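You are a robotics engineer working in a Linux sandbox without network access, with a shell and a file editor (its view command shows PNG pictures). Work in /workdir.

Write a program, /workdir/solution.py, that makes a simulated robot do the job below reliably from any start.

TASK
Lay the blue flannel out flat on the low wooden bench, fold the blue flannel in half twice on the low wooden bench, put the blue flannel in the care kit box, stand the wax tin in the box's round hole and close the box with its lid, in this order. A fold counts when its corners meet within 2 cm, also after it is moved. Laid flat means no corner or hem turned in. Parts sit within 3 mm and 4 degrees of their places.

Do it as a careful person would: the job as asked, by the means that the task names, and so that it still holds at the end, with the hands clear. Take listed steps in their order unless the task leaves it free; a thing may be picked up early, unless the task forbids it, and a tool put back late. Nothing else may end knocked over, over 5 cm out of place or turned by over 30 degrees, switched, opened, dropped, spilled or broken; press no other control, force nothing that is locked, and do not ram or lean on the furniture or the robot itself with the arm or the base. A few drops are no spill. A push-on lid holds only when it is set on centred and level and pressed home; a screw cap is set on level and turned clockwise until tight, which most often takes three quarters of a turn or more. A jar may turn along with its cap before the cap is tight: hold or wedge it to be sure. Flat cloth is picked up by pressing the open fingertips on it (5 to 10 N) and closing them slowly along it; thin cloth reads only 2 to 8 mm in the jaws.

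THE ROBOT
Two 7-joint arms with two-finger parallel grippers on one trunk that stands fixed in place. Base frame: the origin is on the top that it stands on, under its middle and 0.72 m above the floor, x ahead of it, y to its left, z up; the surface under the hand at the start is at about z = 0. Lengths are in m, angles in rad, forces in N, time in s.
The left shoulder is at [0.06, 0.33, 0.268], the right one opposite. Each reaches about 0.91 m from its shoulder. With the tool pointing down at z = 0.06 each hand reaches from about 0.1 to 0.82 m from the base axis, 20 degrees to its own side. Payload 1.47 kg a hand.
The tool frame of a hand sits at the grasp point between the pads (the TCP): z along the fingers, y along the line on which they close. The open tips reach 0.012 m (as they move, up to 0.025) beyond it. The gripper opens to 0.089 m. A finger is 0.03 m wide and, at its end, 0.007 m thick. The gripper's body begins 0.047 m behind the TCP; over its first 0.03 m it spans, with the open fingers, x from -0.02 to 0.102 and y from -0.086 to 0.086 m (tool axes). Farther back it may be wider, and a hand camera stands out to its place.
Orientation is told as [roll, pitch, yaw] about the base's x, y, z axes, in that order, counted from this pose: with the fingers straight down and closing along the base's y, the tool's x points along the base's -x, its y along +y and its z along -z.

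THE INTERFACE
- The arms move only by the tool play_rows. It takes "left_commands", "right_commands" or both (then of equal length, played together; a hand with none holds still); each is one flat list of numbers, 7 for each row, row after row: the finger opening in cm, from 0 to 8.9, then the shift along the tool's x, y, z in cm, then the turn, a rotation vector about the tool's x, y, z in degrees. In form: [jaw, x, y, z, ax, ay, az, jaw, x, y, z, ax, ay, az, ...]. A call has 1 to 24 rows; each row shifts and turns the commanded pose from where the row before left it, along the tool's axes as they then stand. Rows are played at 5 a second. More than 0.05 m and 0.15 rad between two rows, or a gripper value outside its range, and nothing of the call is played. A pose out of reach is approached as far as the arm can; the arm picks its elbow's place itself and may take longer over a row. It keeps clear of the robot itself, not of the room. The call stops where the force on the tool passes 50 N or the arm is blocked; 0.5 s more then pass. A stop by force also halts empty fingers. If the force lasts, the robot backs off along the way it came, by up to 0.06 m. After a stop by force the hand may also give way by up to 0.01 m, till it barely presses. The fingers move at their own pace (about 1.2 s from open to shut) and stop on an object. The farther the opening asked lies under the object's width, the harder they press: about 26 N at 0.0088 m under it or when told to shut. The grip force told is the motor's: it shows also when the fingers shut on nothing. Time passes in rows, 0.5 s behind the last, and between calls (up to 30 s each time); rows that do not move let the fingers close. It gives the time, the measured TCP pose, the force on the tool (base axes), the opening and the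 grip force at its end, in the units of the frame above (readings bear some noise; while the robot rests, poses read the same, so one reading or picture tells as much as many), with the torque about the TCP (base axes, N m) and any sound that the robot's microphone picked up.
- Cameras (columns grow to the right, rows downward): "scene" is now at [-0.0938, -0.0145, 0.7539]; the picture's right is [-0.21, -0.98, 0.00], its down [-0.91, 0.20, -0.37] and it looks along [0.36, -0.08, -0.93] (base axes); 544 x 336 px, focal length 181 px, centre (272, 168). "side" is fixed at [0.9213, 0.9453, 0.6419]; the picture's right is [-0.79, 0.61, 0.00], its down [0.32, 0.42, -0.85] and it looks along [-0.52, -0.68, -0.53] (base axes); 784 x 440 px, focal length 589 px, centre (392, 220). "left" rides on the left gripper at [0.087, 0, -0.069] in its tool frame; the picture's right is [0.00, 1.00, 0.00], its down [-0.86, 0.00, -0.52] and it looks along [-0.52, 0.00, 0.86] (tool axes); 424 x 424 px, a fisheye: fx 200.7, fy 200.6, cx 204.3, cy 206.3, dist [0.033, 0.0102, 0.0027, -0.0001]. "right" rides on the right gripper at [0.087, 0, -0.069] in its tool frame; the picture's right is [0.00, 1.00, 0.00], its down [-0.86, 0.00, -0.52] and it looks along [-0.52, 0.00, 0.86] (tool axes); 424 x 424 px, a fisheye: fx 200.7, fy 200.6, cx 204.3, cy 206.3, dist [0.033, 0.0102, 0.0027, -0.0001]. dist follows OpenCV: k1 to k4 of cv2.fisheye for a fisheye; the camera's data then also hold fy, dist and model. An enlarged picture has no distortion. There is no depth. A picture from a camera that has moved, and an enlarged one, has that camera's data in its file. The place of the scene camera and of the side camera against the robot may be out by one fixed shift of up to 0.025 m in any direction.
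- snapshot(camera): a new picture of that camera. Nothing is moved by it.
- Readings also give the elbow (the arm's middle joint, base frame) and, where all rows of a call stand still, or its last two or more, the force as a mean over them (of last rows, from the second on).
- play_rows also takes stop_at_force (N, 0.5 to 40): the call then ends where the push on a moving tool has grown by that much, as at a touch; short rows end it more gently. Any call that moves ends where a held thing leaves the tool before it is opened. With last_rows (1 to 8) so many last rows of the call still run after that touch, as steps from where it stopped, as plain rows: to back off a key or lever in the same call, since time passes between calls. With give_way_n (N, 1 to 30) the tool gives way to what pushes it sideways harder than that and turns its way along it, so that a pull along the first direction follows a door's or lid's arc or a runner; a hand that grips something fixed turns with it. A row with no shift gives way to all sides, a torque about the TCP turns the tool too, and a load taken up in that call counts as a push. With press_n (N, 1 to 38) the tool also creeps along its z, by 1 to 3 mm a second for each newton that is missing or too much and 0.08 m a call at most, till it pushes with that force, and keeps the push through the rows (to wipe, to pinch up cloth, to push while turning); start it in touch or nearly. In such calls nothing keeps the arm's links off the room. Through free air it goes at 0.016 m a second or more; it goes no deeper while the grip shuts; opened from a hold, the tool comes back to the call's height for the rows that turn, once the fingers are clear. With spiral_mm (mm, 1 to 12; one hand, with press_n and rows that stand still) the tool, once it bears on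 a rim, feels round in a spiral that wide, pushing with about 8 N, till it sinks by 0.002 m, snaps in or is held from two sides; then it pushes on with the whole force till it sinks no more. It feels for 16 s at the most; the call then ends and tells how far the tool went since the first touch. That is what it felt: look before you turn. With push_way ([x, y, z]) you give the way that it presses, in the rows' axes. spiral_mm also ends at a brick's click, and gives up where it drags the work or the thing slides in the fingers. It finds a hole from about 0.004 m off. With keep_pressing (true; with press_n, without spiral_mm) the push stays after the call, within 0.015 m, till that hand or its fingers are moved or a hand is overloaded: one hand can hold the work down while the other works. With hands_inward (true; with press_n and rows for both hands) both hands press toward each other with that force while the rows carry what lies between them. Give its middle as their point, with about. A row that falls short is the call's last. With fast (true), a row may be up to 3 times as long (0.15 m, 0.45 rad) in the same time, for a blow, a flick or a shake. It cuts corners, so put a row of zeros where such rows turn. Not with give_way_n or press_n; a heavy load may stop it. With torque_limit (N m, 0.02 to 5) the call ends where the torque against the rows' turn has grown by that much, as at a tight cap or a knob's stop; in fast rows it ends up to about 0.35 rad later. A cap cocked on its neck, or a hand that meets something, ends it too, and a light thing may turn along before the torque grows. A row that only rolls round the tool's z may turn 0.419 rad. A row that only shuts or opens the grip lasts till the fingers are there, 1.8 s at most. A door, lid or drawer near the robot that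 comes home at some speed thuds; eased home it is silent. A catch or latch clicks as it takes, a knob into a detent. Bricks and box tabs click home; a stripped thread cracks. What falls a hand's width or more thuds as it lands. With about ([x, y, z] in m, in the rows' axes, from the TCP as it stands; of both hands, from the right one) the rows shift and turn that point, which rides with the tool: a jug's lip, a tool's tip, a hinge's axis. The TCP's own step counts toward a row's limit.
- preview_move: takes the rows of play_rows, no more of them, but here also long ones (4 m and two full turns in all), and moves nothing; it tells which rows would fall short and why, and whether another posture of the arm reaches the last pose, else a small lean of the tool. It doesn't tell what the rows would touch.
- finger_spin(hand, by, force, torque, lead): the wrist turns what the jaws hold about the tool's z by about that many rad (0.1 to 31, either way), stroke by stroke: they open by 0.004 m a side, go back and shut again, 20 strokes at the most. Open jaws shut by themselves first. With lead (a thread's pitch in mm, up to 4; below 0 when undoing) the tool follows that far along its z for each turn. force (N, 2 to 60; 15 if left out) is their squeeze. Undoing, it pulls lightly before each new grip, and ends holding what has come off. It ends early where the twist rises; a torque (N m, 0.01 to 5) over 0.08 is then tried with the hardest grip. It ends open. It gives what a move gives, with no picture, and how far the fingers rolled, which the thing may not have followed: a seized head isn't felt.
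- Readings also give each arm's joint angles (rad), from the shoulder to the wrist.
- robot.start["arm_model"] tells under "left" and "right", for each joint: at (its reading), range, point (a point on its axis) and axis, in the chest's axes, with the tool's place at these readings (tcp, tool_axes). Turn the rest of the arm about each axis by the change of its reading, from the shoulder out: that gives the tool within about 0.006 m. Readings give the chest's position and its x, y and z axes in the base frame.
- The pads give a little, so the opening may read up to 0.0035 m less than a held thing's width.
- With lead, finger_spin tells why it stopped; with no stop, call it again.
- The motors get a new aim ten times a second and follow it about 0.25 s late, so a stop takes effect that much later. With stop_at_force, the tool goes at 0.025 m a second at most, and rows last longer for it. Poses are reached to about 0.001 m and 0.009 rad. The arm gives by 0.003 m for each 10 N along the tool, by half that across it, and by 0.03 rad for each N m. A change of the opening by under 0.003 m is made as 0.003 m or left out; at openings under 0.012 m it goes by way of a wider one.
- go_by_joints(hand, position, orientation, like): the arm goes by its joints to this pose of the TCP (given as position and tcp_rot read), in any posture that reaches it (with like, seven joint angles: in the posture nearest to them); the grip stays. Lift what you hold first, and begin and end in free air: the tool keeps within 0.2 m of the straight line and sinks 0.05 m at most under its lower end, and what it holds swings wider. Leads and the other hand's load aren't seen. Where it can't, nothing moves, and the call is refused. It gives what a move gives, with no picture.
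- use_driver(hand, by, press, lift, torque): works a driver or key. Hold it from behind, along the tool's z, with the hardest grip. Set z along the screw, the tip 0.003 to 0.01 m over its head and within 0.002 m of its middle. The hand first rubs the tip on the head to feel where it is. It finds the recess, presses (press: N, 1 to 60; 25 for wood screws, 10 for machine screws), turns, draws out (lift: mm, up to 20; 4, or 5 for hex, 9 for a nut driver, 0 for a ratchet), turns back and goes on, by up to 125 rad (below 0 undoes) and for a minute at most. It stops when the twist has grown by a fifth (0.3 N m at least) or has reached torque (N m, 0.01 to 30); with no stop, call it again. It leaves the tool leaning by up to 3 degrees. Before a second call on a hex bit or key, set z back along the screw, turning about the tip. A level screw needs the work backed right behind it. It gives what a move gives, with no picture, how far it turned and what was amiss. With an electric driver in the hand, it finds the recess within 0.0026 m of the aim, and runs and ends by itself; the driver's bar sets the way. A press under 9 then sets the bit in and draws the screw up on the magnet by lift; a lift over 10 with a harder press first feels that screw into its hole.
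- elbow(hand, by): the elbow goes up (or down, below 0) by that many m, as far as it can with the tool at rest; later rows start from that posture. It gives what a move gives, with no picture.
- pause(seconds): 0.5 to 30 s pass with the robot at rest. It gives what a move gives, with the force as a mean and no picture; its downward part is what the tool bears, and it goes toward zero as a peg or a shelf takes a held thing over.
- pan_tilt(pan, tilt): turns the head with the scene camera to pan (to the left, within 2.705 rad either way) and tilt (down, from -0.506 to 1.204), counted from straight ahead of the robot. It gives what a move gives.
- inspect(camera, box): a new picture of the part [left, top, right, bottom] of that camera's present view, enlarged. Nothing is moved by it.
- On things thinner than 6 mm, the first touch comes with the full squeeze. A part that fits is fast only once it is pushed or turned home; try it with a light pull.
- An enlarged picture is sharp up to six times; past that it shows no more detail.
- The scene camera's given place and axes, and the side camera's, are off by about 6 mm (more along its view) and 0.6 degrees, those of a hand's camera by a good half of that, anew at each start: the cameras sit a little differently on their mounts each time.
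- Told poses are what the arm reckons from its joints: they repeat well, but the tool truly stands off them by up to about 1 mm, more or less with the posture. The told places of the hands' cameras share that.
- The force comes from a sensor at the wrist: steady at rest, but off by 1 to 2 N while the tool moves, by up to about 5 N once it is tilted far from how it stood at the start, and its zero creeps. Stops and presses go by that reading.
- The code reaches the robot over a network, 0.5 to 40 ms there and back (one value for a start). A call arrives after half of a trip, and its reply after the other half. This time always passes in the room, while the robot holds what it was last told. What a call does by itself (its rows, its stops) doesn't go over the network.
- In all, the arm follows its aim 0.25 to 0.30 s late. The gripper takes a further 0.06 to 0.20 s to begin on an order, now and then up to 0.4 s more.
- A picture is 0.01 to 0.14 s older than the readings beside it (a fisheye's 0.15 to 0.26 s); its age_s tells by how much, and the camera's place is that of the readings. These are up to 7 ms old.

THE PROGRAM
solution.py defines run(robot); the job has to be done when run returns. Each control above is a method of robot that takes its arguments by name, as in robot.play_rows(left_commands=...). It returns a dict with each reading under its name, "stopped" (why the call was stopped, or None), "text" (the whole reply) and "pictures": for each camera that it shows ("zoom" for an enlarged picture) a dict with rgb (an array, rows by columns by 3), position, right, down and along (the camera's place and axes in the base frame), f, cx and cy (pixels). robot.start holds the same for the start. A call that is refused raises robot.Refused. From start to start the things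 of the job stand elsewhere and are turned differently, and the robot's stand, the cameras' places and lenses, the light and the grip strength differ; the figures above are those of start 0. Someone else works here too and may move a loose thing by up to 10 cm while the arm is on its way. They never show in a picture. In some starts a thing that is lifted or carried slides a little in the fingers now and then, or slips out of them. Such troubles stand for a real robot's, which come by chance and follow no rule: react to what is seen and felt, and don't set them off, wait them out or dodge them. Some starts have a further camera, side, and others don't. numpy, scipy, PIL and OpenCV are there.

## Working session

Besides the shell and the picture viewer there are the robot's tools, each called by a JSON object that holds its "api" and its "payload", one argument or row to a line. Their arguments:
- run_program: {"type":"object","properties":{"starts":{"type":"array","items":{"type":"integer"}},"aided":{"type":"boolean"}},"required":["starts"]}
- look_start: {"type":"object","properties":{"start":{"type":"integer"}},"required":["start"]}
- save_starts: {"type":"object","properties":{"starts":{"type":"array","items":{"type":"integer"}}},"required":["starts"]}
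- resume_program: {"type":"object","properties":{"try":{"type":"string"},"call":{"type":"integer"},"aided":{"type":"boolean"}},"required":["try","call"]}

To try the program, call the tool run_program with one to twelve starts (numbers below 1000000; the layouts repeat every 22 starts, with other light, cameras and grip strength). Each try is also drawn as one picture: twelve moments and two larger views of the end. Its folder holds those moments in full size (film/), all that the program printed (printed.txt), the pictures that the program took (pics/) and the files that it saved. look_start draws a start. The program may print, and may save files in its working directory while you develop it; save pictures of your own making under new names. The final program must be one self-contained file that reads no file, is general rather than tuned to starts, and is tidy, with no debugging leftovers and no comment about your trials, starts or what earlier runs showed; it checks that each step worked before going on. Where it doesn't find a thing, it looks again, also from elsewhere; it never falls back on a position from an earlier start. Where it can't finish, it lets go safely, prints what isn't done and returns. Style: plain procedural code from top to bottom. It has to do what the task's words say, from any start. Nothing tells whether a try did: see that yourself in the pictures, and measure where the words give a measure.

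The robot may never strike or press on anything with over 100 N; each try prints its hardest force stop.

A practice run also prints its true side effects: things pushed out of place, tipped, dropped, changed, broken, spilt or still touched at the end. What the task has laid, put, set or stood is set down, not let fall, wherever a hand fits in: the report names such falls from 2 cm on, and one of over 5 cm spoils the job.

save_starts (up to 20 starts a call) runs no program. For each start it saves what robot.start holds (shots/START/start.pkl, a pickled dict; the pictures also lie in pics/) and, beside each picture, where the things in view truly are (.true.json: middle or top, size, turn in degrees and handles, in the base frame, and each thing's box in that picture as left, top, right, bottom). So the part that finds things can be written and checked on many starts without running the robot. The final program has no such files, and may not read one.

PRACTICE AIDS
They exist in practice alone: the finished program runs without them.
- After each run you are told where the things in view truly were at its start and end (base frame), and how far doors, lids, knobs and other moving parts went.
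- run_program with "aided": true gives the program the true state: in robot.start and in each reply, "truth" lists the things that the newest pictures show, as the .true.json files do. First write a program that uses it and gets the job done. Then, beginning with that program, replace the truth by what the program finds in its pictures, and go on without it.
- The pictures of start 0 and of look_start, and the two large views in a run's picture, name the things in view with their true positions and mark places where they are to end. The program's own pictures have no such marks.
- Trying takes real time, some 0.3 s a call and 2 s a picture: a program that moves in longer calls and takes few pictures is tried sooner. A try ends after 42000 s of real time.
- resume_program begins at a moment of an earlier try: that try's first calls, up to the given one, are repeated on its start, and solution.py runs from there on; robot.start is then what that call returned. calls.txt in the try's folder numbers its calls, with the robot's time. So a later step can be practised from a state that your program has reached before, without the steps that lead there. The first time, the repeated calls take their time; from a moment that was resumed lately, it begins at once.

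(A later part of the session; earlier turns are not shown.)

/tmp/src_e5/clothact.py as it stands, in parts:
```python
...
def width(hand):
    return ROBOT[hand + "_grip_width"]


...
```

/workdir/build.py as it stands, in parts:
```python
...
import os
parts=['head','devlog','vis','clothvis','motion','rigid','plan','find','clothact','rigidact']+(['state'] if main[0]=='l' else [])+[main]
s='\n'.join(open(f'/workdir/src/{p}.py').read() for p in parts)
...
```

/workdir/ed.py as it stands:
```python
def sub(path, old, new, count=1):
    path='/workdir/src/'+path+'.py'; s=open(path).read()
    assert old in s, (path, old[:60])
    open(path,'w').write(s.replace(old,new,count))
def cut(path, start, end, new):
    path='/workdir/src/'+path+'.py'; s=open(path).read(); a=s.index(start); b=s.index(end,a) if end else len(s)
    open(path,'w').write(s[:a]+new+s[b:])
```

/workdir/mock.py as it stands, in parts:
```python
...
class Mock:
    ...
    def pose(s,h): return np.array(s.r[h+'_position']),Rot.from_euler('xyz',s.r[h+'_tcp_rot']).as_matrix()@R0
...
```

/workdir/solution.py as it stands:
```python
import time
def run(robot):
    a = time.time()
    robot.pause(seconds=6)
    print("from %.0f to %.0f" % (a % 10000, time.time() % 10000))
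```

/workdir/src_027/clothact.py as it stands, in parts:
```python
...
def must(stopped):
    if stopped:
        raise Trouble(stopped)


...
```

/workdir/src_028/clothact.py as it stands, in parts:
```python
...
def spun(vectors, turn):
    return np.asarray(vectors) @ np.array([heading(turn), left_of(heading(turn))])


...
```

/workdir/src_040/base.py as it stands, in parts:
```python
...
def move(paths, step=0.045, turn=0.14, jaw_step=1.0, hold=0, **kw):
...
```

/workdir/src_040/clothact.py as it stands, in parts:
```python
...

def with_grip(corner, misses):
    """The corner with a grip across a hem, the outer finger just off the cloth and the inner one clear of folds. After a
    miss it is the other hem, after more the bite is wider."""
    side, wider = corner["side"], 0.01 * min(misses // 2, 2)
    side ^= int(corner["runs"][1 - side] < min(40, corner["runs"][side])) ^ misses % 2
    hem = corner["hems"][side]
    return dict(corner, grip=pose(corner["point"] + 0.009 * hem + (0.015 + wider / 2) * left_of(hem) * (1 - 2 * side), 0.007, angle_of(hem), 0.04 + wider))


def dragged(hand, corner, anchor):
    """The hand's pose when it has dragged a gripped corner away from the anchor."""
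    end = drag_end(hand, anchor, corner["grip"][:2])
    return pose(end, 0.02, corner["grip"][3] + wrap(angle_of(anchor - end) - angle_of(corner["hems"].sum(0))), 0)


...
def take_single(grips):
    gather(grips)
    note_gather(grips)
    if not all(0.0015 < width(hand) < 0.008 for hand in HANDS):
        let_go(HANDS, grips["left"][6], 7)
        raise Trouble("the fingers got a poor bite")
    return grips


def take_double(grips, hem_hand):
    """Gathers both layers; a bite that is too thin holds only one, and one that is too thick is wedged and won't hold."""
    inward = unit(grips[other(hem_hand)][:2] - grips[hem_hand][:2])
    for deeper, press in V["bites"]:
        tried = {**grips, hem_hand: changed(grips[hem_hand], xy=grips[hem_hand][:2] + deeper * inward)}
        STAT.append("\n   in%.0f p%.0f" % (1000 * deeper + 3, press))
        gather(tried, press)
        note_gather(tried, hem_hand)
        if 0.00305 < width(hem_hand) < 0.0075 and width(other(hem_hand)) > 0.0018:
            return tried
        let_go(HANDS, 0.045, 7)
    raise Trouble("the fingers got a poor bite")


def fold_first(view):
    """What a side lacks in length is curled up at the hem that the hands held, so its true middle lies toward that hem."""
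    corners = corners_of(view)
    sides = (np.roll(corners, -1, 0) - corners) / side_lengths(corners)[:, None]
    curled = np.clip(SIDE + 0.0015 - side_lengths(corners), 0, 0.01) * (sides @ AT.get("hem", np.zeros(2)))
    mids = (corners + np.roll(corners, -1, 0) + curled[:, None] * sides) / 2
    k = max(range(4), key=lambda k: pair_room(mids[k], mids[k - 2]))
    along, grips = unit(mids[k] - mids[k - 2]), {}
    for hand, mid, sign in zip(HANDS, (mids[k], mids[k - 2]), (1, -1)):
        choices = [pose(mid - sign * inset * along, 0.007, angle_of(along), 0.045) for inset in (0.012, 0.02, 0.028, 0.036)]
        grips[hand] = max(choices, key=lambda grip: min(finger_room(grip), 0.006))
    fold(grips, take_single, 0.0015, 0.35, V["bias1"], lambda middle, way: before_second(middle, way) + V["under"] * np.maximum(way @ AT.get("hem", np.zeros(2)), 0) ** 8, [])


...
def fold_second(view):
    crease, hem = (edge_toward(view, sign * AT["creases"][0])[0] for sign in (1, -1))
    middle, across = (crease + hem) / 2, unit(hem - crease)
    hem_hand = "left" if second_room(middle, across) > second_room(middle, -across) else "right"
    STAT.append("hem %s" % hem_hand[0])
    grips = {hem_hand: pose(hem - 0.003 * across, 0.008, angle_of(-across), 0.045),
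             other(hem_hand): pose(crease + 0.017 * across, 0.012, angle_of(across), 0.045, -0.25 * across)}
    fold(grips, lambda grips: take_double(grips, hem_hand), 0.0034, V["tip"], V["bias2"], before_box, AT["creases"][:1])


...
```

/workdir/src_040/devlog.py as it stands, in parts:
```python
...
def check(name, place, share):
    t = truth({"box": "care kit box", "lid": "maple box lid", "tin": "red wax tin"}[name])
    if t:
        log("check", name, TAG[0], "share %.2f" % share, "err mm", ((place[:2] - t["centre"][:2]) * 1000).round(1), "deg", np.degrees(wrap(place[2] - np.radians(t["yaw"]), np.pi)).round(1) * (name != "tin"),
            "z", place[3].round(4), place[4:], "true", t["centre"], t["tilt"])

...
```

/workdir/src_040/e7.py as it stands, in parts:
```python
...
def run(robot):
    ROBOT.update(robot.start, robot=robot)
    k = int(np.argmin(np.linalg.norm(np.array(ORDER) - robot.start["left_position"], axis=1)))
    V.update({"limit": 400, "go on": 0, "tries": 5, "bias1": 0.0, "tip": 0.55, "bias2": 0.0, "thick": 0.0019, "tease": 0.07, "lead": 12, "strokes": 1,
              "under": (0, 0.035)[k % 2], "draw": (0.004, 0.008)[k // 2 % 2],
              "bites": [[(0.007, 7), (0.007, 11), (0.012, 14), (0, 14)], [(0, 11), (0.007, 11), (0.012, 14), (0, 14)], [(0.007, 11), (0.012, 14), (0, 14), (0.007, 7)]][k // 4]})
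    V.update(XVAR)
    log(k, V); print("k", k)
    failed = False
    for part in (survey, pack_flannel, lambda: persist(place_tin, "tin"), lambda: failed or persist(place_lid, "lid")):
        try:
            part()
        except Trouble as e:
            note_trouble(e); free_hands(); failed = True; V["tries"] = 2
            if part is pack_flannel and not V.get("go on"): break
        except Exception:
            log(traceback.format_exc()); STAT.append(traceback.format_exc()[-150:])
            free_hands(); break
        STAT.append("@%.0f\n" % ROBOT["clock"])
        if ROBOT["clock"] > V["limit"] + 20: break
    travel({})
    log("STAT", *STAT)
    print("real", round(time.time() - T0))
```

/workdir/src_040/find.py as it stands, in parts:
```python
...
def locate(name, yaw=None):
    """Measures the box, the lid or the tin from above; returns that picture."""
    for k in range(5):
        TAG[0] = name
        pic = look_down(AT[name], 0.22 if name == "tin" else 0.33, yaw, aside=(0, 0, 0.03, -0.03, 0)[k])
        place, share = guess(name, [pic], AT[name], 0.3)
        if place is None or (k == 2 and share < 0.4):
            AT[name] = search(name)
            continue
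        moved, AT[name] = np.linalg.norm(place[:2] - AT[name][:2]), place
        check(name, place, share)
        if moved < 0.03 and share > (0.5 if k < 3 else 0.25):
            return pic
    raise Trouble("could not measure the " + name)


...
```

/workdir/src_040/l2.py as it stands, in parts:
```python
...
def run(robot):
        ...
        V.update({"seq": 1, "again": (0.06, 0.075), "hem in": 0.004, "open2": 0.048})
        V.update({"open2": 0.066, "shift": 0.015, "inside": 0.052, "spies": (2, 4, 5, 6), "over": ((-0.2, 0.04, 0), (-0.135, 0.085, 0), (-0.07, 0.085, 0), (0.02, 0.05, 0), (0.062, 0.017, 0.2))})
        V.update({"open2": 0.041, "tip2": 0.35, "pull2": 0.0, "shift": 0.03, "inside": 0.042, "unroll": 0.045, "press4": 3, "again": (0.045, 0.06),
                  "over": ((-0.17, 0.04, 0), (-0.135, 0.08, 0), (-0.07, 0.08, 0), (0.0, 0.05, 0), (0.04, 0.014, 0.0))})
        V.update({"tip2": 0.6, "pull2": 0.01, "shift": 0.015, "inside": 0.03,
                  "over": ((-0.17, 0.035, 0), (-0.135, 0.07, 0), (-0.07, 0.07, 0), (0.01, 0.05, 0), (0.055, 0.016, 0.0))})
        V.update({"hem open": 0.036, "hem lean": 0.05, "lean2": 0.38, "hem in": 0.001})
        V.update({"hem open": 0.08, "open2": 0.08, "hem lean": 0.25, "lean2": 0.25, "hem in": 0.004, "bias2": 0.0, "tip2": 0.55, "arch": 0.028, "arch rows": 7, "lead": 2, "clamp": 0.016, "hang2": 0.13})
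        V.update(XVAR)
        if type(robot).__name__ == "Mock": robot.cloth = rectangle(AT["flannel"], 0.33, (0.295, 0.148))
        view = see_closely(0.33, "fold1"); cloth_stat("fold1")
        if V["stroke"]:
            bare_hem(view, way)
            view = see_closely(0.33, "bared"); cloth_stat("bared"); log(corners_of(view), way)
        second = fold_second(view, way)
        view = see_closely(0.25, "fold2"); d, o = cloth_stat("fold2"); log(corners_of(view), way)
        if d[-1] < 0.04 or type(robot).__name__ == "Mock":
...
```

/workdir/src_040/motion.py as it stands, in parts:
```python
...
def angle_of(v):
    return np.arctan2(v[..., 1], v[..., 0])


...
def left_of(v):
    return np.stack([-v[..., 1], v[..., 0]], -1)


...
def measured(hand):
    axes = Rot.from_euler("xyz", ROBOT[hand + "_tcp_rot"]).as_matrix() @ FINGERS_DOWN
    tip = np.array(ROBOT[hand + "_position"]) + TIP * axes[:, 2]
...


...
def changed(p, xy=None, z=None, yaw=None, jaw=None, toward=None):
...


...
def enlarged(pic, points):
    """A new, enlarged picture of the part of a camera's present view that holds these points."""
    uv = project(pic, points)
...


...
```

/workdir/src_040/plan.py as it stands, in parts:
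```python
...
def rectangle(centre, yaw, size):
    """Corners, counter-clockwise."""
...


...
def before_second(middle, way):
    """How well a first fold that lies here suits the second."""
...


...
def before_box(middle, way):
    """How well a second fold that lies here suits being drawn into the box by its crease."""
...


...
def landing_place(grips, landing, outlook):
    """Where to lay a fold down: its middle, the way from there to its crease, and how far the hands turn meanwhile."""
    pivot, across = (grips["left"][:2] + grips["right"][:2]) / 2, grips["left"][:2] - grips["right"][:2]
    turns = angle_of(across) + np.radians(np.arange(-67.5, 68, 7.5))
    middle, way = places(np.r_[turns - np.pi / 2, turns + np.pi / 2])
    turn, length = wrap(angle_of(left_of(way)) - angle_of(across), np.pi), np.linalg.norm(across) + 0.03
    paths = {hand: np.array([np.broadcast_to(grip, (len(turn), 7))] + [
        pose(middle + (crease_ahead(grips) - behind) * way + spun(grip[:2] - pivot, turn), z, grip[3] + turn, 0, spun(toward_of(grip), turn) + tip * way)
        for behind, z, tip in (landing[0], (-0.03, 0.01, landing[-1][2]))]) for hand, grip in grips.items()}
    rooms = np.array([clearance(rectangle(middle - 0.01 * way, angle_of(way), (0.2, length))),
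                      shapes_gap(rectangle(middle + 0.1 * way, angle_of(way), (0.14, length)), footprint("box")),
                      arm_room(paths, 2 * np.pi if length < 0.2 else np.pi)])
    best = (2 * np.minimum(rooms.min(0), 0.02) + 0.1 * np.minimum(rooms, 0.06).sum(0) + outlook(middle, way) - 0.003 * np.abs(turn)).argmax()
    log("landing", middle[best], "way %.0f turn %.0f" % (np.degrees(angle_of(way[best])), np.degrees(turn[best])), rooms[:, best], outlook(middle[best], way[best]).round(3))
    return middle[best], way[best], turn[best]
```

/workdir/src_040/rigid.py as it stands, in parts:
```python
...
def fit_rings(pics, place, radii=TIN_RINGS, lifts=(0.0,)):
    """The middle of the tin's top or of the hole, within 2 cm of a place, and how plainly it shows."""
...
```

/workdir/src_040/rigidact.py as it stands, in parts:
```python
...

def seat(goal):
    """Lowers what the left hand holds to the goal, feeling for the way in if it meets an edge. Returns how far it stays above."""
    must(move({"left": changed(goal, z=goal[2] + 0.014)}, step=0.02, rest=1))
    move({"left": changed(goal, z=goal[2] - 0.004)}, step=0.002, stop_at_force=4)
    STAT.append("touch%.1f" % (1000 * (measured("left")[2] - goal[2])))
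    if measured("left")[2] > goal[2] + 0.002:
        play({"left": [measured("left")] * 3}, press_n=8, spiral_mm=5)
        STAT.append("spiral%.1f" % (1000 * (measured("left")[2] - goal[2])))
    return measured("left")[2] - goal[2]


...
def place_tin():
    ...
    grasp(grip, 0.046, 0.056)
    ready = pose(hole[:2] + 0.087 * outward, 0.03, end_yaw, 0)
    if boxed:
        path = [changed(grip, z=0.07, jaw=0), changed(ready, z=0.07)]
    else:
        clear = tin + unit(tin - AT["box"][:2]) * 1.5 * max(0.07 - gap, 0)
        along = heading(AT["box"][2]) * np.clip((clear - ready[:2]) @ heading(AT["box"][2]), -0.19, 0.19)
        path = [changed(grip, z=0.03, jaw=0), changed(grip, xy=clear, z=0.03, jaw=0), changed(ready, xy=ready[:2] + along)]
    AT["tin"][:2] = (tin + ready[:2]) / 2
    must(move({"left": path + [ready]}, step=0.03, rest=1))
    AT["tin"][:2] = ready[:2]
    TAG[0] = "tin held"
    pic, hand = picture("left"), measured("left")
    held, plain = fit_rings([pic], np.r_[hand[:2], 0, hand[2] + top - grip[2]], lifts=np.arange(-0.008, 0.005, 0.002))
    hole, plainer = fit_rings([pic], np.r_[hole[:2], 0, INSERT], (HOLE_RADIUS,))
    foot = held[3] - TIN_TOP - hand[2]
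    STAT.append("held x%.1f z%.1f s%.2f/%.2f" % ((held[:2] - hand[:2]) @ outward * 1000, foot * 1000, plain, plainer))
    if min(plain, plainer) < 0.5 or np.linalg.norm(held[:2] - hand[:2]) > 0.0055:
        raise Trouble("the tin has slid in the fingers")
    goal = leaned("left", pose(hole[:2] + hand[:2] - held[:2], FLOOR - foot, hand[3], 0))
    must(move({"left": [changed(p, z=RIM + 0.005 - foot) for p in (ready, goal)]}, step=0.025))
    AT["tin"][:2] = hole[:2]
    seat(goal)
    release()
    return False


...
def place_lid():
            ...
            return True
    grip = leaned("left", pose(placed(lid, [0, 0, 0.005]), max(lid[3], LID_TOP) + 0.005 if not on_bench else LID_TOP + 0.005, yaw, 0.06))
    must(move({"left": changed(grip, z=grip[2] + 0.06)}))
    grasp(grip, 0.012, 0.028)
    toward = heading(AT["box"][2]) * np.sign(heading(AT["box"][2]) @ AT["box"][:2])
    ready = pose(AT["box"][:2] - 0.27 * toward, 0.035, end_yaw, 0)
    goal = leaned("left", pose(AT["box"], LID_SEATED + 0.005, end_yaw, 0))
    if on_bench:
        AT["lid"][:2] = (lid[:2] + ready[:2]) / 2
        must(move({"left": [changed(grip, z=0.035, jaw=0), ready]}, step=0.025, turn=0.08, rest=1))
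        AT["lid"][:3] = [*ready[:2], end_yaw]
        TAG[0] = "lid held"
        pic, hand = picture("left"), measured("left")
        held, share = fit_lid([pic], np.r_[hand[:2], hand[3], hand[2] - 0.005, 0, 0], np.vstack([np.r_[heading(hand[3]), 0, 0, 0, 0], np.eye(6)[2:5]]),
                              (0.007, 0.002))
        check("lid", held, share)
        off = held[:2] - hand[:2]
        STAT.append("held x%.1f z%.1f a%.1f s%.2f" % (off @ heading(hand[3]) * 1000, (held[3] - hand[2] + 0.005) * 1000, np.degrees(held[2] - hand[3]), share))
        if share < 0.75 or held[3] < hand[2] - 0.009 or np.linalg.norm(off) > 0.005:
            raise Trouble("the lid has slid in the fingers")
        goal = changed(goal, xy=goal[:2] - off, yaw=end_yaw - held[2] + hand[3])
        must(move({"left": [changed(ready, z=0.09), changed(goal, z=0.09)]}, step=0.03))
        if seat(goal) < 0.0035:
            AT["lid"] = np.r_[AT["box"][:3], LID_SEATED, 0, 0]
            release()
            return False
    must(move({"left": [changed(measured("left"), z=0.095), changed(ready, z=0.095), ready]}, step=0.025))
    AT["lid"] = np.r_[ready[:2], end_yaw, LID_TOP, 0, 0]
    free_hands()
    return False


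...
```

```bash
cd /workdir && diff src_039/rigidact.py src_040/rigidact.py; diff src_039/motion.py src_040/motion.py; for r in 037 038 039 040; do for d in runs/${r}_start*; do awk '/check tin tin/{f=1} f && /bite left|stopped|check tin tin/' $d/log.txt | grep -v 'w 0.02[34]' | grep -v '^ \|Trouble\|raise' | sed "s|^|${d#runs/} |; s/ q \[.*//; s/(left hand)//; s/ 0\.0[0-9]* *-*0\.0[0-9]* *0\. *\] F/ F/" | cut -c1-150; done; done | grep -E '^040_start(21|10|2 )|^039_start(21|2 )|^038_start19|^037_start5'
```

```text
92c92
<     if min(plain, plainer) < 0.5 or np.linalg.norm(held[:2] - hand[:2]) > 0.008:
---
>     if min(plain, plainer) < 0.5 or np.linalg.norm(held[:2] - hand[:2]) > 0.0055:
037_start5 [ 319.1  2486] check tin tin share 0.84 err mm [-0.5  0.5] deg -0.0 z 0.032 [0. 0.] true [0.093, -0.043, 0.016] 0
037_start5 [ 325.0  2511] bite left [ 0.0924 -0.0426  0.0132 -3.5832  F [-0.2, 0.1, -0.3] w 0.0512 28.0
037_start5 [ 329.5  2535] stopped stopped in row 20 : the held thing left the tool; the commanded pose is now the measured one
037_start5 [ 330.2  2538] stopped stopped in row 1 : the force on the tool changed by as much as was asked; the commanded pose now lies on the row's l
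037_start5 [ 357.1  2646] check tin tin share 1.23 err mm [0. 1.] deg -0.0 z 0.032 [0. 0.] true [0.457, 0.287, 0.016] 0
037_start5 [ 360.7  2666] stopped stopped in row 3 : the force on the tool changed by as much as was asked; the commanded pose now lies on the row's l
037_start5 [ 371.6  2712] check tin tin share 1.22 err mm [0.3 1.3] deg -0.0 z 0.032 [0. 0.] true [0.457, 0.287, 0.016] 0
037_start5 [ 374.9  2730] stopped stopped in row 3 : the force on the tool changed by as much as was asked; the commanded pose now lies on the row's l
037_start5 [ 385.9  2779] check tin tin share 1.20 err mm [0.5 1. ] deg -0.0 z 0.032 [0. 0.] true [0.457, 0.287, 0.016] 0
037_start5 [ 389.3  2798] stopped stopped in row 3 : the force on the tool changed by as much as was asked; the commanded pose now lies on the row's l
038_start19 [ 321.9  2652] check tin tin share 0.63 err mm [11. -2.] deg -0.0 z 0.042 [0. 0.] true [0.146, -0.015, 0.016] 0
038_start19 [ 327.6  2669] bite left [ 0.1572 -0.0168  0.0132 -3.2462  0.     -0.      0.    ] F [-0.2, 0.2, 0.5] w 0.0517 27.9
038_start19 [ 329.5  2677] stopped stopped in row 7 : the held thing left the tool; the commanded pose is now the measured one
038_start19 [ 359.4  2783] check tin tin share 0.91 err mm [-0.  2.] deg -0.0 z 0.032 [0. 0.] true [0.207, 0.053, 0.016] 0
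038_start19 [ 365.0  2801] bite left [ 0.2075  0.0549  0.013  -2.883   F [0.4, 0.3, 0.6] w 0.0508 27.8
038_start19 [ 375.5  2850] stopped stopped in row 10 : the force on the tool changed by as much as was asked; the commanded pose now lies on the row's
038_start19 [ 385.5  2887] check tin tin share 1.01 err mm [-1.1  2.2] deg 0.0 z 0.032 [0. 0.] true [0.616, 0.325, 0.021] 0
038_start19 [ 391.4  2910] stopped stopped in row 11 : the force on the tool changed by as much as was asked; the commanded pose now lies on the row's
038_start19 [ 419.6  3026] stopped stopped in row 9 : the force on the tool changed by as much as was asked; the commanded pose now lies on the row's 
038_start19 [ 434.3  3086] stopped stopped in row 11 : the force on the tool changed by as much as was asked; the commanded pose now lies on the row's
039_start2 [ 382.5  2193] check tin tin share 0.66 err mm [ 9.  -0.5] deg -0.0 z 0.032 [0. 0.] true [0.129, -0.005, 0.016] 0
039_start2 [ 388.2  2209] bite left [ 0.1384 -0.005   0.0133 -3.1812  F [0.1, -0.3, 0.9] w 0.0522 27.4
039_start2 [ 398.0  2246] stopped stopped in row 4 : the force on the tool changed by as much as was asked; the commanded pose now lies on the row's l
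039_start2 [ 405.1  2286] stopped stopped in row 3 : it sank and bears again, or is held from two sides; the commanded pose is now the measured one
039_start2 [ 415.2  2315] check tin tin share 0.99 err mm [-1.2  0.4] deg 0.0 z 0.032 [0. 0.] true [0.616, 0.324, 0.021] 0
039_start2 [ 420.8  2331] stopped stopped in row 10 : the force on the tool changed by as much as was asked; the commanded pose now lies on the row's 
039_start21 [ 296.1  2322] check tin tin share 0.80 err mm [1.  0.5] deg -0.0 z 0.032 [0. 0.] true [0.124, -0.025, 0.016] 0
039_start21 [ 301.4  2337] bite left [ 0.1246 -0.0248  0.0129 -3.3402  F [0.2, -0.7, 0.2] w 0.0504 26.4
039_start21 [ 312.4  2380] stopped stopped in row 10 : the force on the tool changed by as much as was asked; the commanded pose now lies on the row's
039_start21 [ 321.0  2406] check tin tin share 0.97 err mm [-0.9  1.5] deg -0.0 z 0.032 [0. 0.] true [0.616, 0.325, 0.021] 0
039_start21 [ 328.1  2426] stopped stopped in row 11 : the force on the tool changed by as much as was asked; the commanded pose now lies on the row's
039_start21 [ 356.2  2520] stopped stopped in row 10 : the force on the tool changed by as much as was asked; the commanded pose now lies on the row's
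039_start21 [ 372.4  2567] stopped stopped in row 12 : the force on the tool changed by as much as was asked; the commanded pose now lies on the row's
040_start10 [ 322.3  1999] check tin tin share 0.75 err mm [0.5 0. ] deg -0.0 z 0.032 [0. 0.] true [0.132, -0.084, 0.016] 0
040_start10 [ 327.7  2011] bite left [ 0.1328 -0.0843  0.0128 -3.7002 -0.0063 -0.0043  0.    ] F [-0.1, -0.2, 0.2] w 0.0516 27.9
040_start10 [ 332.5  2024] stopped stopped in row 22 : the held thing left the tool; the commanded pose is now the measured one
040_start10 [ 362.9  2105] check tin tin share 1.10 err mm [-1. -0.] deg -0.0 z 0.032 [0. 0.] true [0.476, 0.236, 0.016] 0
040_start10 [ 369.6  2121] bite left [ 0.4745  0.2356  0.0127 -3.9292  F [-0.2, 0.1, 0.4] w 0.0504 26.9
040_start10 [ 378.1  2148] stopped stopped in row 9 : the force on the tool changed by as much as was asked; the commanded pose now lies on the row's 
040_start10 [ 386.4  2169] check tin tin share 0.95 err mm [-1.1  0.6] deg -0.0 z 0.032 [0. 0.] true [0.615, 0.255, 0.021] 0
040_start10 [ 392.2  2182] stopped stopped in row 11 : the force on the tool changed by as much as was asked; the commanded pose now lies on the row's
040_start10 [ 422.6  2270] stopped stopped in row 9 : the force on the tool changed by as much as was asked; the commanded pose now lies on the row's 
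040_start10 [ 437.9  2312] stopped stopped in row 11 : the force on the tool changed by as much as was asked; the commanded pose now lies on the row's
040_start2 [ 318.8  1972] check tin tin share 0.66 err mm [ 9.5 -1. ] deg -0.0 z 0.032 [0. 0.] true [0.129, -0.005, 0.016] 0
040_start2 [ 324.6  1986] bite left [ 0.1388 -0.0056  0.0137 -3.1872 -0.0002 -0.005   0.    ] F [0.1, -0.4, 0.5] w 0.0522 27.3
040_start2 [ 327.2  1994] stopped stopped in row 11 : the held thing left the tool; the commanded pose is now the measured one
040_start2 [ 359.1  2076] check tin tin share 0.88 err mm [-0.5 -0.5] deg -0.0 z 0.032 [0. 0.] true [0.244, 0.102, 0.016] 0
040_start2 [ 364.7  2091] bite left [ 0.2437  0.1011  0.0134 -2.742  -0.0011 -0.0026  0.    ] F [0.2, -0.2, 1.3] w 0.0522 27.9
040_start2 [ 367.7  2101] stopped stopped in row 11 : the held thing left the tool; the commanded pose is now the measured one
040_start2 [ 380.9  2135] check tin tin share 0.69 err mm [ 0.7 -0.6] deg 0.0 z 0.032 [0. 0.] true [0.358, 0.214, 0.016] 0
040_start2 [ 383.3  2142] check tin tin share 1.42 err mm [ 0.5 -0.9] deg 0.0 z 0.032 [0. 0.] true [0.358, 0.214, 0.016] 0
040_start2 [ 388.2  2154] bite left [ 0.3584  0.2132  0.0128 -2.604   0.     -0.      0.    ] F [-0.1, -0.3, 0.9] w 0.0053 1.4
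040_start2 [ 403.9  2192] check tin tin share 1.38 err mm [ 0.2 -1.1] deg 0.0 z 0.032 [0. 0.] true [0.312, 0.296, 0.016] 0
040_start2 [ 406.0  2199] check tin tin share 1.22 err mm [-0.  -0.9] deg 0.0 z 0.032 [0. 0.] true [0.312, 0.296, 0.016] 0
040_start2 [ 411.4  2212] bite left [ 0.3117  0.295   0.0138 -2.381  -0.0021  0.0022  0.    ] F [0.3, 0.1, 0.9] w 0.0514 26.7
040_start2 [ 422.5  2249] stopped stopped in row 10 : the force on the tool changed by as much as was asked; the commanded pose now lies on the row's 
040_start2 [ 431.0  2273] check tin tin share 0.97 err mm [-0.5 -0.4] deg -0.0 z 0.032 [0. 0.] true [0.616, 0.325, 0.021] 0
040_start2 [ 437.5  2290] stopped stopped in row 11 : the force on the tool changed by as much as was asked; the commanded pose now lies on the row's 
040_start21 [ 274.1  2011] check tin tin share 0.76 err mm [1.5 0. ] deg -0.0 z 0.032 [0. 0.] true [0.124, -0.025, 0.016] 0
040_start21 [ 279.4  2024] bite left [ 0.1255 -0.0251  0.0128 -3.3422 -0.0049  0.001   0.    ] F [0.2, -0.3, 0.4] w 0.0508 27.4
040_start21 [ 281.9  2032] stopped stopped in row 11 : the held thing left the tool; the commanded pose is now the measured one
040_start21 [ 313.2  2114] check tin tin share 1.28 err mm [1.5 0.5] deg -0.0 z 0.032 [0. 0.] true [0.228, 0.074, 0.016] 0
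040_start21 [ 318.0  2126] bite left [ 0.2304  0.0752  0.0138 -2.822  -0.0022 -0.006   0.    ] F [0.3, -0.5, 0.2] w 0.0076 1.5
040_start21 [ 334.4  2168] check tin tin share 1.39 err mm [0.8 0.3] deg -0.0 z 0.032 [0. 0.] true [0.262, 0.131, 0.016] 0
040_start21 [ 336.6  2174] check tin tin share 1.15 err mm [1.  0.5] deg -0.0 z 0.032 [0. 0.] true [0.262, 0.131, 0.016] 0
040_start21 [ 342.5  2188] bite left [ 0.2629  0.1314  0.0128 -2.674   F [0.2, -0.7, 0.5] w 0.0516 27.0
040_start21 [ 344.5  2194] stopped stopped in row 5 : the held thing left the tool; the commanded pose is now the measured one
040_start21 [ 358.1  2228] check tin tin share 0.89 err mm [-0.   0.7] deg -0.0 z 0.032 [0. 0.] true [0.276, 0.135, 0.016] 0
040_start21 [ 360.5  2235] check tin tin share 0.91 err mm [-0.3  0.4] deg -0.0 z 0.032 [0. 0.] true [0.276, 0.135, 0.016] 0
040_start21 [ 368.0  2252] bite left [ 0.2758  0.1346  0.0129 -2.688   F [0.3, -0.7, 0.6] w 0.0508 27.3
040_start21 [ 369.8  2257] stopped stopped in row 7 : the held thing left the tool; the commanded pose is now the measured one
040_start21 [ 385.4  2297] check tin tin share 0.90 err mm [ 0.  -0.3] deg 0.0 z 0.032 [0. 0.] true [0.297, 0.158, 0.016] 0
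040_start21 [ 387.7  2305] check tin tin share 0.94 err mm [ 0.3 -0. ] deg 0.0 z 0.032 [0. 0.] true [0.297, 0.158, 0.016] 0
040_start21 [ 395.1  2323] bite left [ 0.2972  0.1577  0.013  -2.653  -0.005   0.003   0.    ] F [0.4, -0.6, 0.2] w 0.052 28.0
040_start21 [ 404.5  2358] stopped stopped in row 5 : the force on the tool changed by as much as was asked; the commanded pose now lies on the row's 
040_start21 [ 412.4  2400] stopped stopped in row 3 : it sank and bears again, or is held from two sides; the commanded pose is now the measured one
```

```bash
cd /workdir && for s in 2 3 6 9 10 13 17 18 19 21; do t=$(grep -m2 twist runs/040_start$s/log.txt | tail -1 | sed 's/^\[ *//; s/ .*//'); grep "^$t " runs/040_start$s/moves.txt | python3 -c "
import sys,re
for l in sys.stdin:
    print($s, [m.split()[2] for m in re.findall(r'[lr] \[([^\]]*)\]',l)], end=' ')"; t=$(grep -m4 twist runs/040_start$s/log.txt | tail -1 | sed 's/^\[ *//; s/ .*//'); grep "^$t " runs/040_start$s/moves.txt | python3 -c "
import sys,re
for l in sys.stdin:
    print([m.split()[2] for m in re.findall(r'[lr] \[([^\]]*)\]',l)], end=' ')"; echo; done; cat dog.py; cat mock.py | head -70
```

```text
2 ['0.', '0.'] ['0.001', '0.003'] 
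3 ['0.', '0.'] ['0.004', '0.001'] 
6 ['-0.', '0.'] ['-0.', '0.'] 
9 ['0.001', '-0.'] ['0.004', '0.001'] 
10 ['-0.', '-0.'] ['0.001', '0.002'] 
13 ['0.', '0.'] ['0.001', '0.2'] 
17 ['0.', '-0.'] ['0.001', '0.003'] 
18 ['-0.', '0.001'] ['0.003', '0.002'] 
19 ['0.', '0.'] ['0.001', '0.004'] 
21 ['0.', '-0.001'] ['0.003', '0.'] 
exec(open('/workdir/dev.py').read())
import re,ast
out=[]
for r in sys.argv[1:]:
 for d in sorted(glob.glob(f'runs/{r}_start*'),key=lambda d:int(d.split('start')[1])):
    if not os.path.exists(d+'/log.txt'): continue
    ev=events(d); bites=[]; lay=False
    for l in open(d+'/log.txt'):
        m=re.match(r'\[ *([\d.]+) +\d+\] bite (\w+) \[([^\]]*)\].* w ([\d.]+)',l)
        if m:
            E=[e for e in ev if e['tag']=='close' and e['clock']<float(m[1]) and etruth(e,'blue flannel')]
            if E and float(m[1])-E[-1]['clock']<45:
                oc=np.array(etruth(E[-1],'blue flannel')['own_corners']); p=np.array(m[3].split(),float)
                k=np.linalg.norm(oc[:,:2]-p[:2],axis=1).argmin(); v=p[:2]-oc[k,:2]
                if np.linalg.norm(v)<.04:
                    h=heading(p[3]); h=h*np.sign(h@v)
                    bites.append((k,m[2][0],1000*v@h,1000*cross(h,v),1000*float(m[4]),1000*oc[k,2]))
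        if ' span ' in l: lay=True
        m=re.search(r'seen (\w+) true (\[\[.*\]\]) ([\d.]+)',l)
        if m:
            oc=np.array(ast.literal_eval(m[2]))
            if lay and float(m[3])>.8:
                for b in bites[-2:]: out.append((b[0],np.sign(b[3]),1000*oc[b[0],2],'%s%s c%d %s along%3.0f across%4.0f w%4.1f z0 %2.0f -> z %2.0f'%(d[5:8],d[14:].rjust(3),*b,1000*oc[b[0],2])))
            bites=[]; lay=False
out.sort(); L=[o[3] for o in out]; n=(len(L)+1)//2
for a,b in zip(L[:n],L[n:]+['']): print(a,' | ',b)
"""Kinematic stand-in for the robot with a crude renderer: lets all code paths run and checks row limits."""
import sys,pickle,numpy as np,glob,json,os,cv2
from scipy.spatial.transform import Rotation as Rot
R0=np.diag([-1.,1,-1])
rng=np.random.default_rng(0)
TEX=1+0.12*cv2.GaussianBlur(rng.normal(size=(1600,1600)),(0,0),2)*5
def H(a): return np.array([np.cos(a),np.sin(a)])
def rect(c,yaw,a,b): u,v=H(yaw)*a/2,H(yaw+np.pi/2)*b/2; return np.array([u+v,v-u,-u-v,u-v])+c[:2]
class Mock:
    class Refused(Exception): pass
    def __init__(s,i):
        s.start=pickle.load(open(f'/workdir/shots/{i}/start.pkl','rb')); th={}
        for f in glob.glob(f'/workdir/shots/{i}/pics/*.true.json'):
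            for t in json.load(open(f))['things']: th[t['name']]=t
        s.r={k:v for k,v in s.start.items() if k!='pictures'}
        s.box=np.r_[np.array(th['care kit box inside']['top'][:2])+[-.0248,.0248],np.pi/4,0]
        s.lid=np.r_[th['maple box lid']['centre'][:2],np.radians(th['maple box lid']['yaw']),0]; s.tin=np.r_[th['red wax tin']['centre'][:2],0,0]
        oc=np.array(th['blue flannel']['own_corners'])[:,:2]; d=oc[2]-oc[3]; n=np.array([d[1],-d[0]])/np.linalg.norm(d)*0.13
        s.cloth=np.array([oc[3]+n,oc[2]+n,oc[2],oc[3]]); s.own=None; s.held=None; s.cam=s.start['pictures']['left']; s.tell(); s.start['truth']=s.r['truth']; s.start['pictures']={}
    def tell(s):
        oc=np.c_[s.cloth if s.own is None else s.own,[0]*4]
        s.r['truth']=[dict(name='blue flannel',own_corners=oc.tolist(),centre=[*s.cloth.mean(0),0],top_z=.01,lies_open=.99)]+[dict(name=n,centre=[*p[:2],p[3]],yaw=np.degrees(p[2]),tilt=0) for n,p in(('care kit box',s.box),('maple box lid',s.lid),('red wax tin',s.tin))]
    def pose(s,h): return np.array(s.r[h+'_position']),Rot.from_euler('xyz',s.r[h+'_tcp_rot']).as_matrix()@R0
    def play_rows(s,fast=False,**k):
        s.r['stopped']=None
        for h in('left','right'):
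            if h+'_commands' not in k: continue
            rows=np.array(k[h+'_commands']).reshape(-1,7); assert len(rows)<=24
            p,R=s.pose(h); q=list(s.r[h+'_joint angles']); sh=np.array([.06,.33 if h=='left' else -.33]); q[2]=0
            for r in rows:
                m=3 if fast else 1
                assert np.linalg.norm(r[1:4])<=5*m and np.radians(np.linalg.norm(r[4:]))<=.15*m and 0<=r[0]<=8.9,r
                a0=np.arctan2(*(p[:2]-sh)[::-1]); dp=R@r[1:4]/100; p=p+dp;R=R@Rot.from_rotvec(r[4:],degrees=True).as_matrix()
                q[6]+=(-np.radians(r[6])-(np.arctan2(*(p[:2]-sh)[::-1])-a0))*(1 if h=='left' else -1)
                w=p-0.0*R[:,2]-0.3*R[:,2]; d=np.linalg.norm([np.linalg.norm(w[:2]-sh)-0.076,w[2]-0.321])
                if d>0.655 or abs(q[6])>3.05: print('  !! out of range',h,p.round(3),round(d,3),round(q[6],2))
                if h=='left':
                    if s.held is not None: s.held+=[dp[0],dp[1],-np.radians(r[6]),dp[2]]
                    if r[0]>0.1: s.held=None
                    elif s.held is None:
                        for t in(s.tin,s.lid):
                            if np.linalg.norm(t[:2]-p[:2])<.01 and p[2]<t[3]+.05: s.held=t
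            if k.get('stop_at_force') in (3,4) and h=='left':
                dz=(0.053 if s.held is s.lid else 0.018 if s.held is s.tin else 0.048 if s.lid[3]>0.02 else 0.037)+0.025-p[2]; p=p+[0,0,dz]
                if s.held is not None: s.held[3]+=dz
            if k.get('press_n') and p[2]<0.04: p[2]=0.0263
            s.r[h+'_position']=list(p);s.r[h+'_tcp_rot']=list(Rot.from_matrix(R@R0).as_euler('xyz'));s.r[h+'_joint angles']=q
            s.r[h+'_grip_width']=max(rows[-1,0]/100,.004) if s.held is None or h=='right' else (.051 if s.held is s.tin else .02);s.r[h+'_grasp_force']=25
        s.r['clock']+=len(rows)*.2+.5
        return dict(s.r,pictures={})
    def go_by_joints(s,hand,position,orientation,like):
        p0,R0_=s.pose(hand); s.r['stopped']=None; s.r[hand+'_joint angles']=list(like); s.r[hand+'_position']=list(position); s.r[hand+'_tcp_rot']=list(orientation); s.r['clock']+=1.5
        p,R=s.pose(hand); sh=np.array([.06,.33 if hand=='left' else -.33]); w=p-0.3*R[:,2]; d=np.linalg.norm([np.linalg.norm(w[:2]-sh)-0.076,w[2]-0.321])
        if d>0.655 or abs(like[6])>3.05: print('  !! joints out of range',hand,p.round(3),round(d,3),round(like[6],2))
        if hand=='left' and s.held is not None: s.held+=[*(p-p0)[:2],np.arctan2(R[1,0],R[0,0])-np.arctan2(R0_[1,0],R0_[0,0]),(p-p0)[2]]
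        return dict(s.r,pictures={})
    def pause(s,seconds): return dict(s.r,pictures={})
    def camera(s,h):
        p,R=s.pose(h); al=np.array([-.52,0,.854]); return dict(s.cam,position=p+R@[.087,0,-.069],right=R[:,1],along=R@al,down=R@np.cross(al,[0,1,0]))
    def render(s,c):
        eye,d=s.g['rays'](c,np.stack(np.meshgrid(np.arange(424.),np.arange(424.)),-1),np.zeros(6)); d[...,2]=np.minimum(d[...,2],-1e-3)
        at=lambda z:(eye+d*((z-eye[2])/d[...,2:]))[...,:2]
        def loc(p,z): q=at(z+p[3])-p[:2]; return q@H(p[2]),q@H(p[2]+np.pi/2)
        ij=((at(0)+.5)*1000).astype(int)%1600; im=TEX[ij[...,0],ij[...,1]][...,None]*np.array([160,120,90.])
        u,v=loc(s.box,.005); ins=(abs(u)<.106)&(abs(v)<.141); im[ins]=(65,80,65); im[ins&(v>.065)]=(130,75,55)
        u,v=loc(s.box,.015); im[(abs(u)<.106)&(abs(v-.103)<.038)&(np.hypot(u,v-.1)>.027)]=(225,185,115)
        q=at(.002); e=np.roll(s.cloth,-1,0)-s.cloth; cr=np.array([e[k,0]*(q[...,1]-s.cloth[k,1])-e[k,1]*(q[...,0]-s.cloth[k,0]) for k in range(4)])
        im[(cr>0).all(0)|(cr<0).all(0)]=(70,120,190)
        for z in np.linspace(0.005,.044,12):
            u,v=loc(s.box,z); o=np.maximum(abs(u)-.106,abs(v)-.141); im[(o<0)&(o>-.006)]=(130,75,55)
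```

```bash
cd /workdir && cat > /tmp/p.py <<'E'
from ed import *
cut('clothact','def with_grip','def dragged','''def with_grip(corner, misses):
    """The corner with a grip across a hem, the outer finger on the hem and the inner one clear of folds. After a miss it is
    the other hem, after more the bite is wider."""
    side, opening = corner["side"], V["bite"] + 0.011 * min(misses // 2, 2)
    side ^= int(corner["runs"][1 - side] < min(40, corner["runs"][side])) ^ misses % 2
    hem = corner["hems"][side]
    return dict(corner, grip=pose(corner["point"] + 0.009 * hem + (0.005 + opening / 2) * left_of(hem) * (1 - 2 * side), 0.007, angle_of(hem), opening))


''')
sub('clothact','''    if not all(0.0015 < width(hand) < 0.008 for hand in HANDS):''','''    if not all(0.0015 < width(hand) < 0.006 and measured(hand)[2] < 0.0032 for hand in HANDS):''')
sub('clothact','''    for deeper, press in V["bites"]:''','''    for deeper, press, least in ((0.007, 11, 0.0034), (0.012, 14, 0.0034), (0.007, 14, 0.003), (0, 14, 0.003)):''')
sub('clothact','0.00305 < width(hem_hand)','least < width(hem_hand)')
sub('clothact','''lambda middle, way: before_second(middle, way) + V["under"] * np.maximum(way @ AT.get("hem", np.zeros(2)), 0) ** 8, [])''',
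 '''
         lambda middle, way, turn: before_second(middle, way) - 0.06 * (spun(way, -turn) @ AT.get("hem", np.zeros(2)) > 0.5), [])''')
sub('clothact','V["bias1"], \n','V["bias1"],\n')
sub('clothact','V["bias2"], before_box,','V["bias2"], lambda middle, way, turn: before_box(middle, way),')
sub('plan','outlook(middle, way) - 0.003','outlook(middle, way, turn) - 0.003')
sub('plan','outlook(middle[best], way[best])','outlook(middle[best], way[best], turn[best])')
sub('find','''        moved, AT[name] = np.linalg.norm''','''        if name == "tin":
            check(name, place, share)
            TAG[0] = "tin zoom"
            place, share = fit_rings([enlarged(pic, np.c_[rectangle(place, 0, (0.11, 0.11)), np.full(4, place[3])])], place)
        moved, AT[name] = np.linalg.norm''')
sub('rigidact','''    AT["tin"][:2] = (tin + ready[:2]) / 2
    must(move({"left": path + [ready]}, step=0.03, rest=1))
    AT["tin"][:2] = ready[:2]
''','''    carry("tin", path + [ready], step=0.03, rest=1)
''')
sub('rigidact','''    must(move({"left": [changed(p, z=RIM + 0.005 - foot) for p in (ready, goal)]}, step=0.025))
    AT["tin"][:2] = hole[:2]
''','''    carry("tin", [changed(p, z=RIM + 0.005 - foot) for p in (ready, goal)], step=0.035)
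''')
sub('rigidact','''        AT["lid"][:2] = (lid[:2] + ready[:2]) / 2
        must(move({"left": [changed(grip, z=0.035, jaw=0), ready]}, step=0.025, turn=0.08, rest=1))
        AT["lid"][:3] = [*ready[:2], end_yaw]
''','''        carry("lid", [changed(grip, z=0.035, jaw=0), ready], step=0.025, turn=0.08, rest=1)
''')
sub('rigidact','''        must(move({"left": [changed(ready, z=0.09), changed(goal, z=0.09)]}, step=0.03))''','''        carry("lid", [changed(ready, z=0.09), changed(goal, z=0.09)], step=0.03)''')
sub('rigidact','''    must(move({"left": [changed(measured("left"), z=0.095), changed(ready, z=0.095), ready]}, step=0.025))
    AT["lid"] = np.r_[ready[:2], end_yaw, LID_TOP, 0, 0]
''','''    carry("lid", [changed(measured("left"), z=0.095), changed(ready, z=0.095), ready], step=0.025)
    AT["lid"][3:] = LID_TOP, 0, 0
''')
sub('rigidact','''def seat(goal):''','''def carry(name, path, **options):
    """Moves what the left hand holds; should it slip out, it is looked for where the hand then was."""
    stopped = move({"left": path}, **options)
    AT[name][:3] = measured("left")[[0, 1, 3]]
    must(stopped)


def seat(goal):''')
cut('e7','    V.update({"limit"','    V.update(XVAR)','''    V.update({"limit": 440, "go on": 0, "tries": 6, "bias1": 0.0, "tip": 0.55, "bias2": 0.0, "thick": 0.0019, "tease": 0.07, "lead": 12, "strokes": 1,
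              "draw": 0.007, "bite": (0.03, 0.021, 0.04)[k % 3]})
''')
E
PYTHONPATH=. python3 /tmp/p.py && grep -n "def fold_first" -A14 src/clothact.py | tail -5 && python3 build.py e7 16 19 8 20 3 17 15 21 10 13 4 5 && python3 mock.py 16 19 17 2>&1 | tail -20; for n in 16 19 17; do sed -n '/STAT/,$p' /tmp/mock$n/log.txt | cut -c1-200; done
```

```text
475-        grips[hand] = max(choices, key=lambda grip: min(finger_room(grip), 0.006))
476-    fold(grips, take_single, 0.0015, 0.35, V["bias1"],
477-         lambda middle, way, turn: before_second(middle, way) - 0.06 * (spun(way, -turn) @ AT.get("hem", np.zeros(2)) > 0.5), [])
478-
479-
 l51.0 held x-0.0 z-13.0 s1.15/1.48 touch-0.0 top18.0 tin off1.4 @225
 lid z10.5 t0.2 l20.0 held x0.1 z0.1 a0.0 s1.00 touch0.0 lid z48.3 t0.1 top48.0 pressed48.0 @261

k 5
real 30
17 @17
 
 19s sNone a0.28 [130 130 184 184] o0.99 z10: pair(l1* r0)drag43 (60,60)z1.3 l4.0 (60,60)z1.3 r4.0 span291 
 64s sNone a0.96 D0/1 [280 280 296 296] o0.99 z10: hem0 296 l3:39/r2:39 
 78s s0 a1.01 D17/17 [296 296 296 296] o0.99 z10: diag 31 in45 pull9.8 
 92s s0 a1.01 D17/17 [296 296 296 296] o0.99 z10: diag 31 in45 pull9.9 
 106s s0 a1.02 D17/17 [296 296 296 296] o0.99 z10: diag 31 in45 pull9.9 
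 120s s0 a1.01 D17/16 [296 296 296 296] o0.99 z10: way-156 turn68 tip0.35 l4.0/r4.0 sym148,148,-148,-148 l4.0/r4.0 
 145s s1 a0.51 [148 148 296 296] o0.99 z10: hem l way106 turn-8 tip0.55 
   in10 p11 l4.0/r4.0 sym-148,-148,148,148 l4.0/r4.0 
 172s s2 a0.26 [148 148 150 150] o0.99 z10: l4.0 l4.0 l4.0 
 193s s2 a0.24 [150 150 150 150] o0.99 z10: @195
 l51.0 held x0.0 z-13.0 s1.15/1.48 touch-0.0 top18.0 tin off1.4 @244
 lid z10.4 t0.1 l20.0 held x-0.0 z0.1 a0.0 s1.00 touch0.0 lid z48.3 t0.1 top48.0 pressed48.0 @283

[ 272.9    28] STAT @17
 
 19s sNone a0.26 [130 130 169 169] o0.99 z10: pair(l1* rx)drag253 (60,60)z1.3 l4.0 pair(l0* r1)drag0 (60,60)z1.3 r4.0 span291 
 75s sNone a0.96 D0/-0 [280 280 296 296] o0.99 z10: hem0 295 l3:38/r2:38 
 89s s0 a1.01 D17/16 [296 296 296 296] o0.99 z10: diag 31 in45 pull9.7 
 103s s0 a1.01 D17/17 [296 296 296 296] o0.99 z10: diag 31 in45 pull10.0 
 117s s0 a1.01 D17/16 [296 296 296 296] o0.99 z10: diag 31 in45 pull9.6 
 131s s0 a1.02 D17/17 [296 296 296 296] o0.99 z10: way129 turn-8 tip0.35 l4.0/r4.0 sym148,148,-148,-148 l4.0/r4.0 
 156s s1 a0.51 [148 148 296 296] o0.99 z10: hem r way-6 turn-45 tip0.55 
   in10 p11 l4.0/r4.0 sym148,148,-148,-148 l4.0/r4.0 
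 181s s2 a0.26 [148 148 150 150] o0.99 z10: l4.0 l4.0 l4.0 
 201s s2 a0.24 [150 150 150 150] o0.99 z10: @203
 l51.0 held x0.0 z-13.0 s1.15/1.48 touch-0.0 top18.0 tin off1.4 @234
 lid z10.5 t0.2 l20.0 held x-0.1 z0.1 a0.0 s1.00 touch0.0 lid z48.3 t0.0 top48.0 pressed48.0 @271

[ 263.0    27] STAT @17
 
 19s sNone a0.29 [130 130 195 195] o0.99 z10: pair(l1* r0)drag33 (60,60)z1.3 l4.0 (60,60)z1.3 r4.0 span291 
 64s sNone a0.96 D0/0 [280 280 296 296] o0.99 z10: hem0 296 l3:39/r2:39 
 79s s0 a1.01 D17/16 [296 296 296 296] o0.99 z10: diag 31 in45 pull9.7 
 93s s0 a1.01 D17/16 [296 296 296 296] o0.99 z10: diag 31 in45 pull9.7 
 107s s0 a1.01 D17/17 [296 296 296 296] o0.99 z10: diag 31 in45 pull10.1 
 121s s0 a1.01 D17/17 [296 296 296 296] o0.99 z10: way121 turn-15 tip0.35 l4.0/r4.0 sym148,147,-148,-148 l4.0/r4.0 
 145s s1 a0.51 [148 148 296 296] o0.99 z10: hem r way8 turn-22 tip0.55 
   in10 p11 l4.0/r4.0 sym148,148,-148,-148 l4.0/r4.0 
 170s s2 a0.26 [148 148 150 150] o0.99 z10: l4.0 l4.0 l4.0 
 191s s2 a0.24 [150 150 150 150] o0.99 z10: @194
 l51.0 held x-0.0 z-13.0 s1.15/1.48 touch-0.0 top18.0 tin off1.4 @225
 lid z10.5 t0.2 l20.0 held x0.1 z0.1 a0.0 s1.00 touch0.0 lid z48.3 t0.1 top48.0 pressed48.0 @261

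[ 284.2    30] STAT @17
 
 19s sNone a0.28 [130 130 184 184] o0.99 z10: pair(l1* r0)drag43 (60,60)z1.3 l4.0 (60,60)z1.3 r4.0 span291 
 64s sNone a0.96 D0/1 [280 280 296 296] o0.99 z10: hem0 296 l3:39/r2:39 
 78s s0 a1.01 D17/17 [296 296 296 296] o0.99 z10: diag 31 in45 pull9.8 
 92s s0 a1.01 D17/17 [296 296 296 296] o0.99 z10: diag 31 in45 pull9.9 
 106s s0 a1.02 D17/17 [296 296 296 296] o0.99 z10: diag 31 in45 pull9.9 
 120s s0 a1.01 D17/16 [296 296 296 296] o0.99 z10: way-156 turn68 tip0.35 l4.0/r4.0 sym148,148,-148,-148 l4.0/r4.0 
 145s s1 a0.51 [148 148 296 296] o0.99 z10: hem l way106 turn-8 tip0.55 
   in10 p11 l4.0/r4.0 sym-148,-148,148,148 l4.0/r4.0 
 172s s2 a0.26 [148 148 150 150] o0.99 z10: l4.0 l4.0 l4.0 
 193s s2 a0.24 [150 150 150 150] o0.99 z10: @195
 l51.0 held x0.0 z-13.0 s1.15/1.48 touch-0.0 top18.0 tin off1.4 @244
 lid z10.4 t0.1 l20.0 held x-0.0 z0.1 a0.0 s1.00 touch0.0 lid z48.3 t0.1 top48.0 pressed48.0 @283
```

```bash
cd /workdir && rm -rf src_043 && cp -r src src_043
```

```text
(no output)
```

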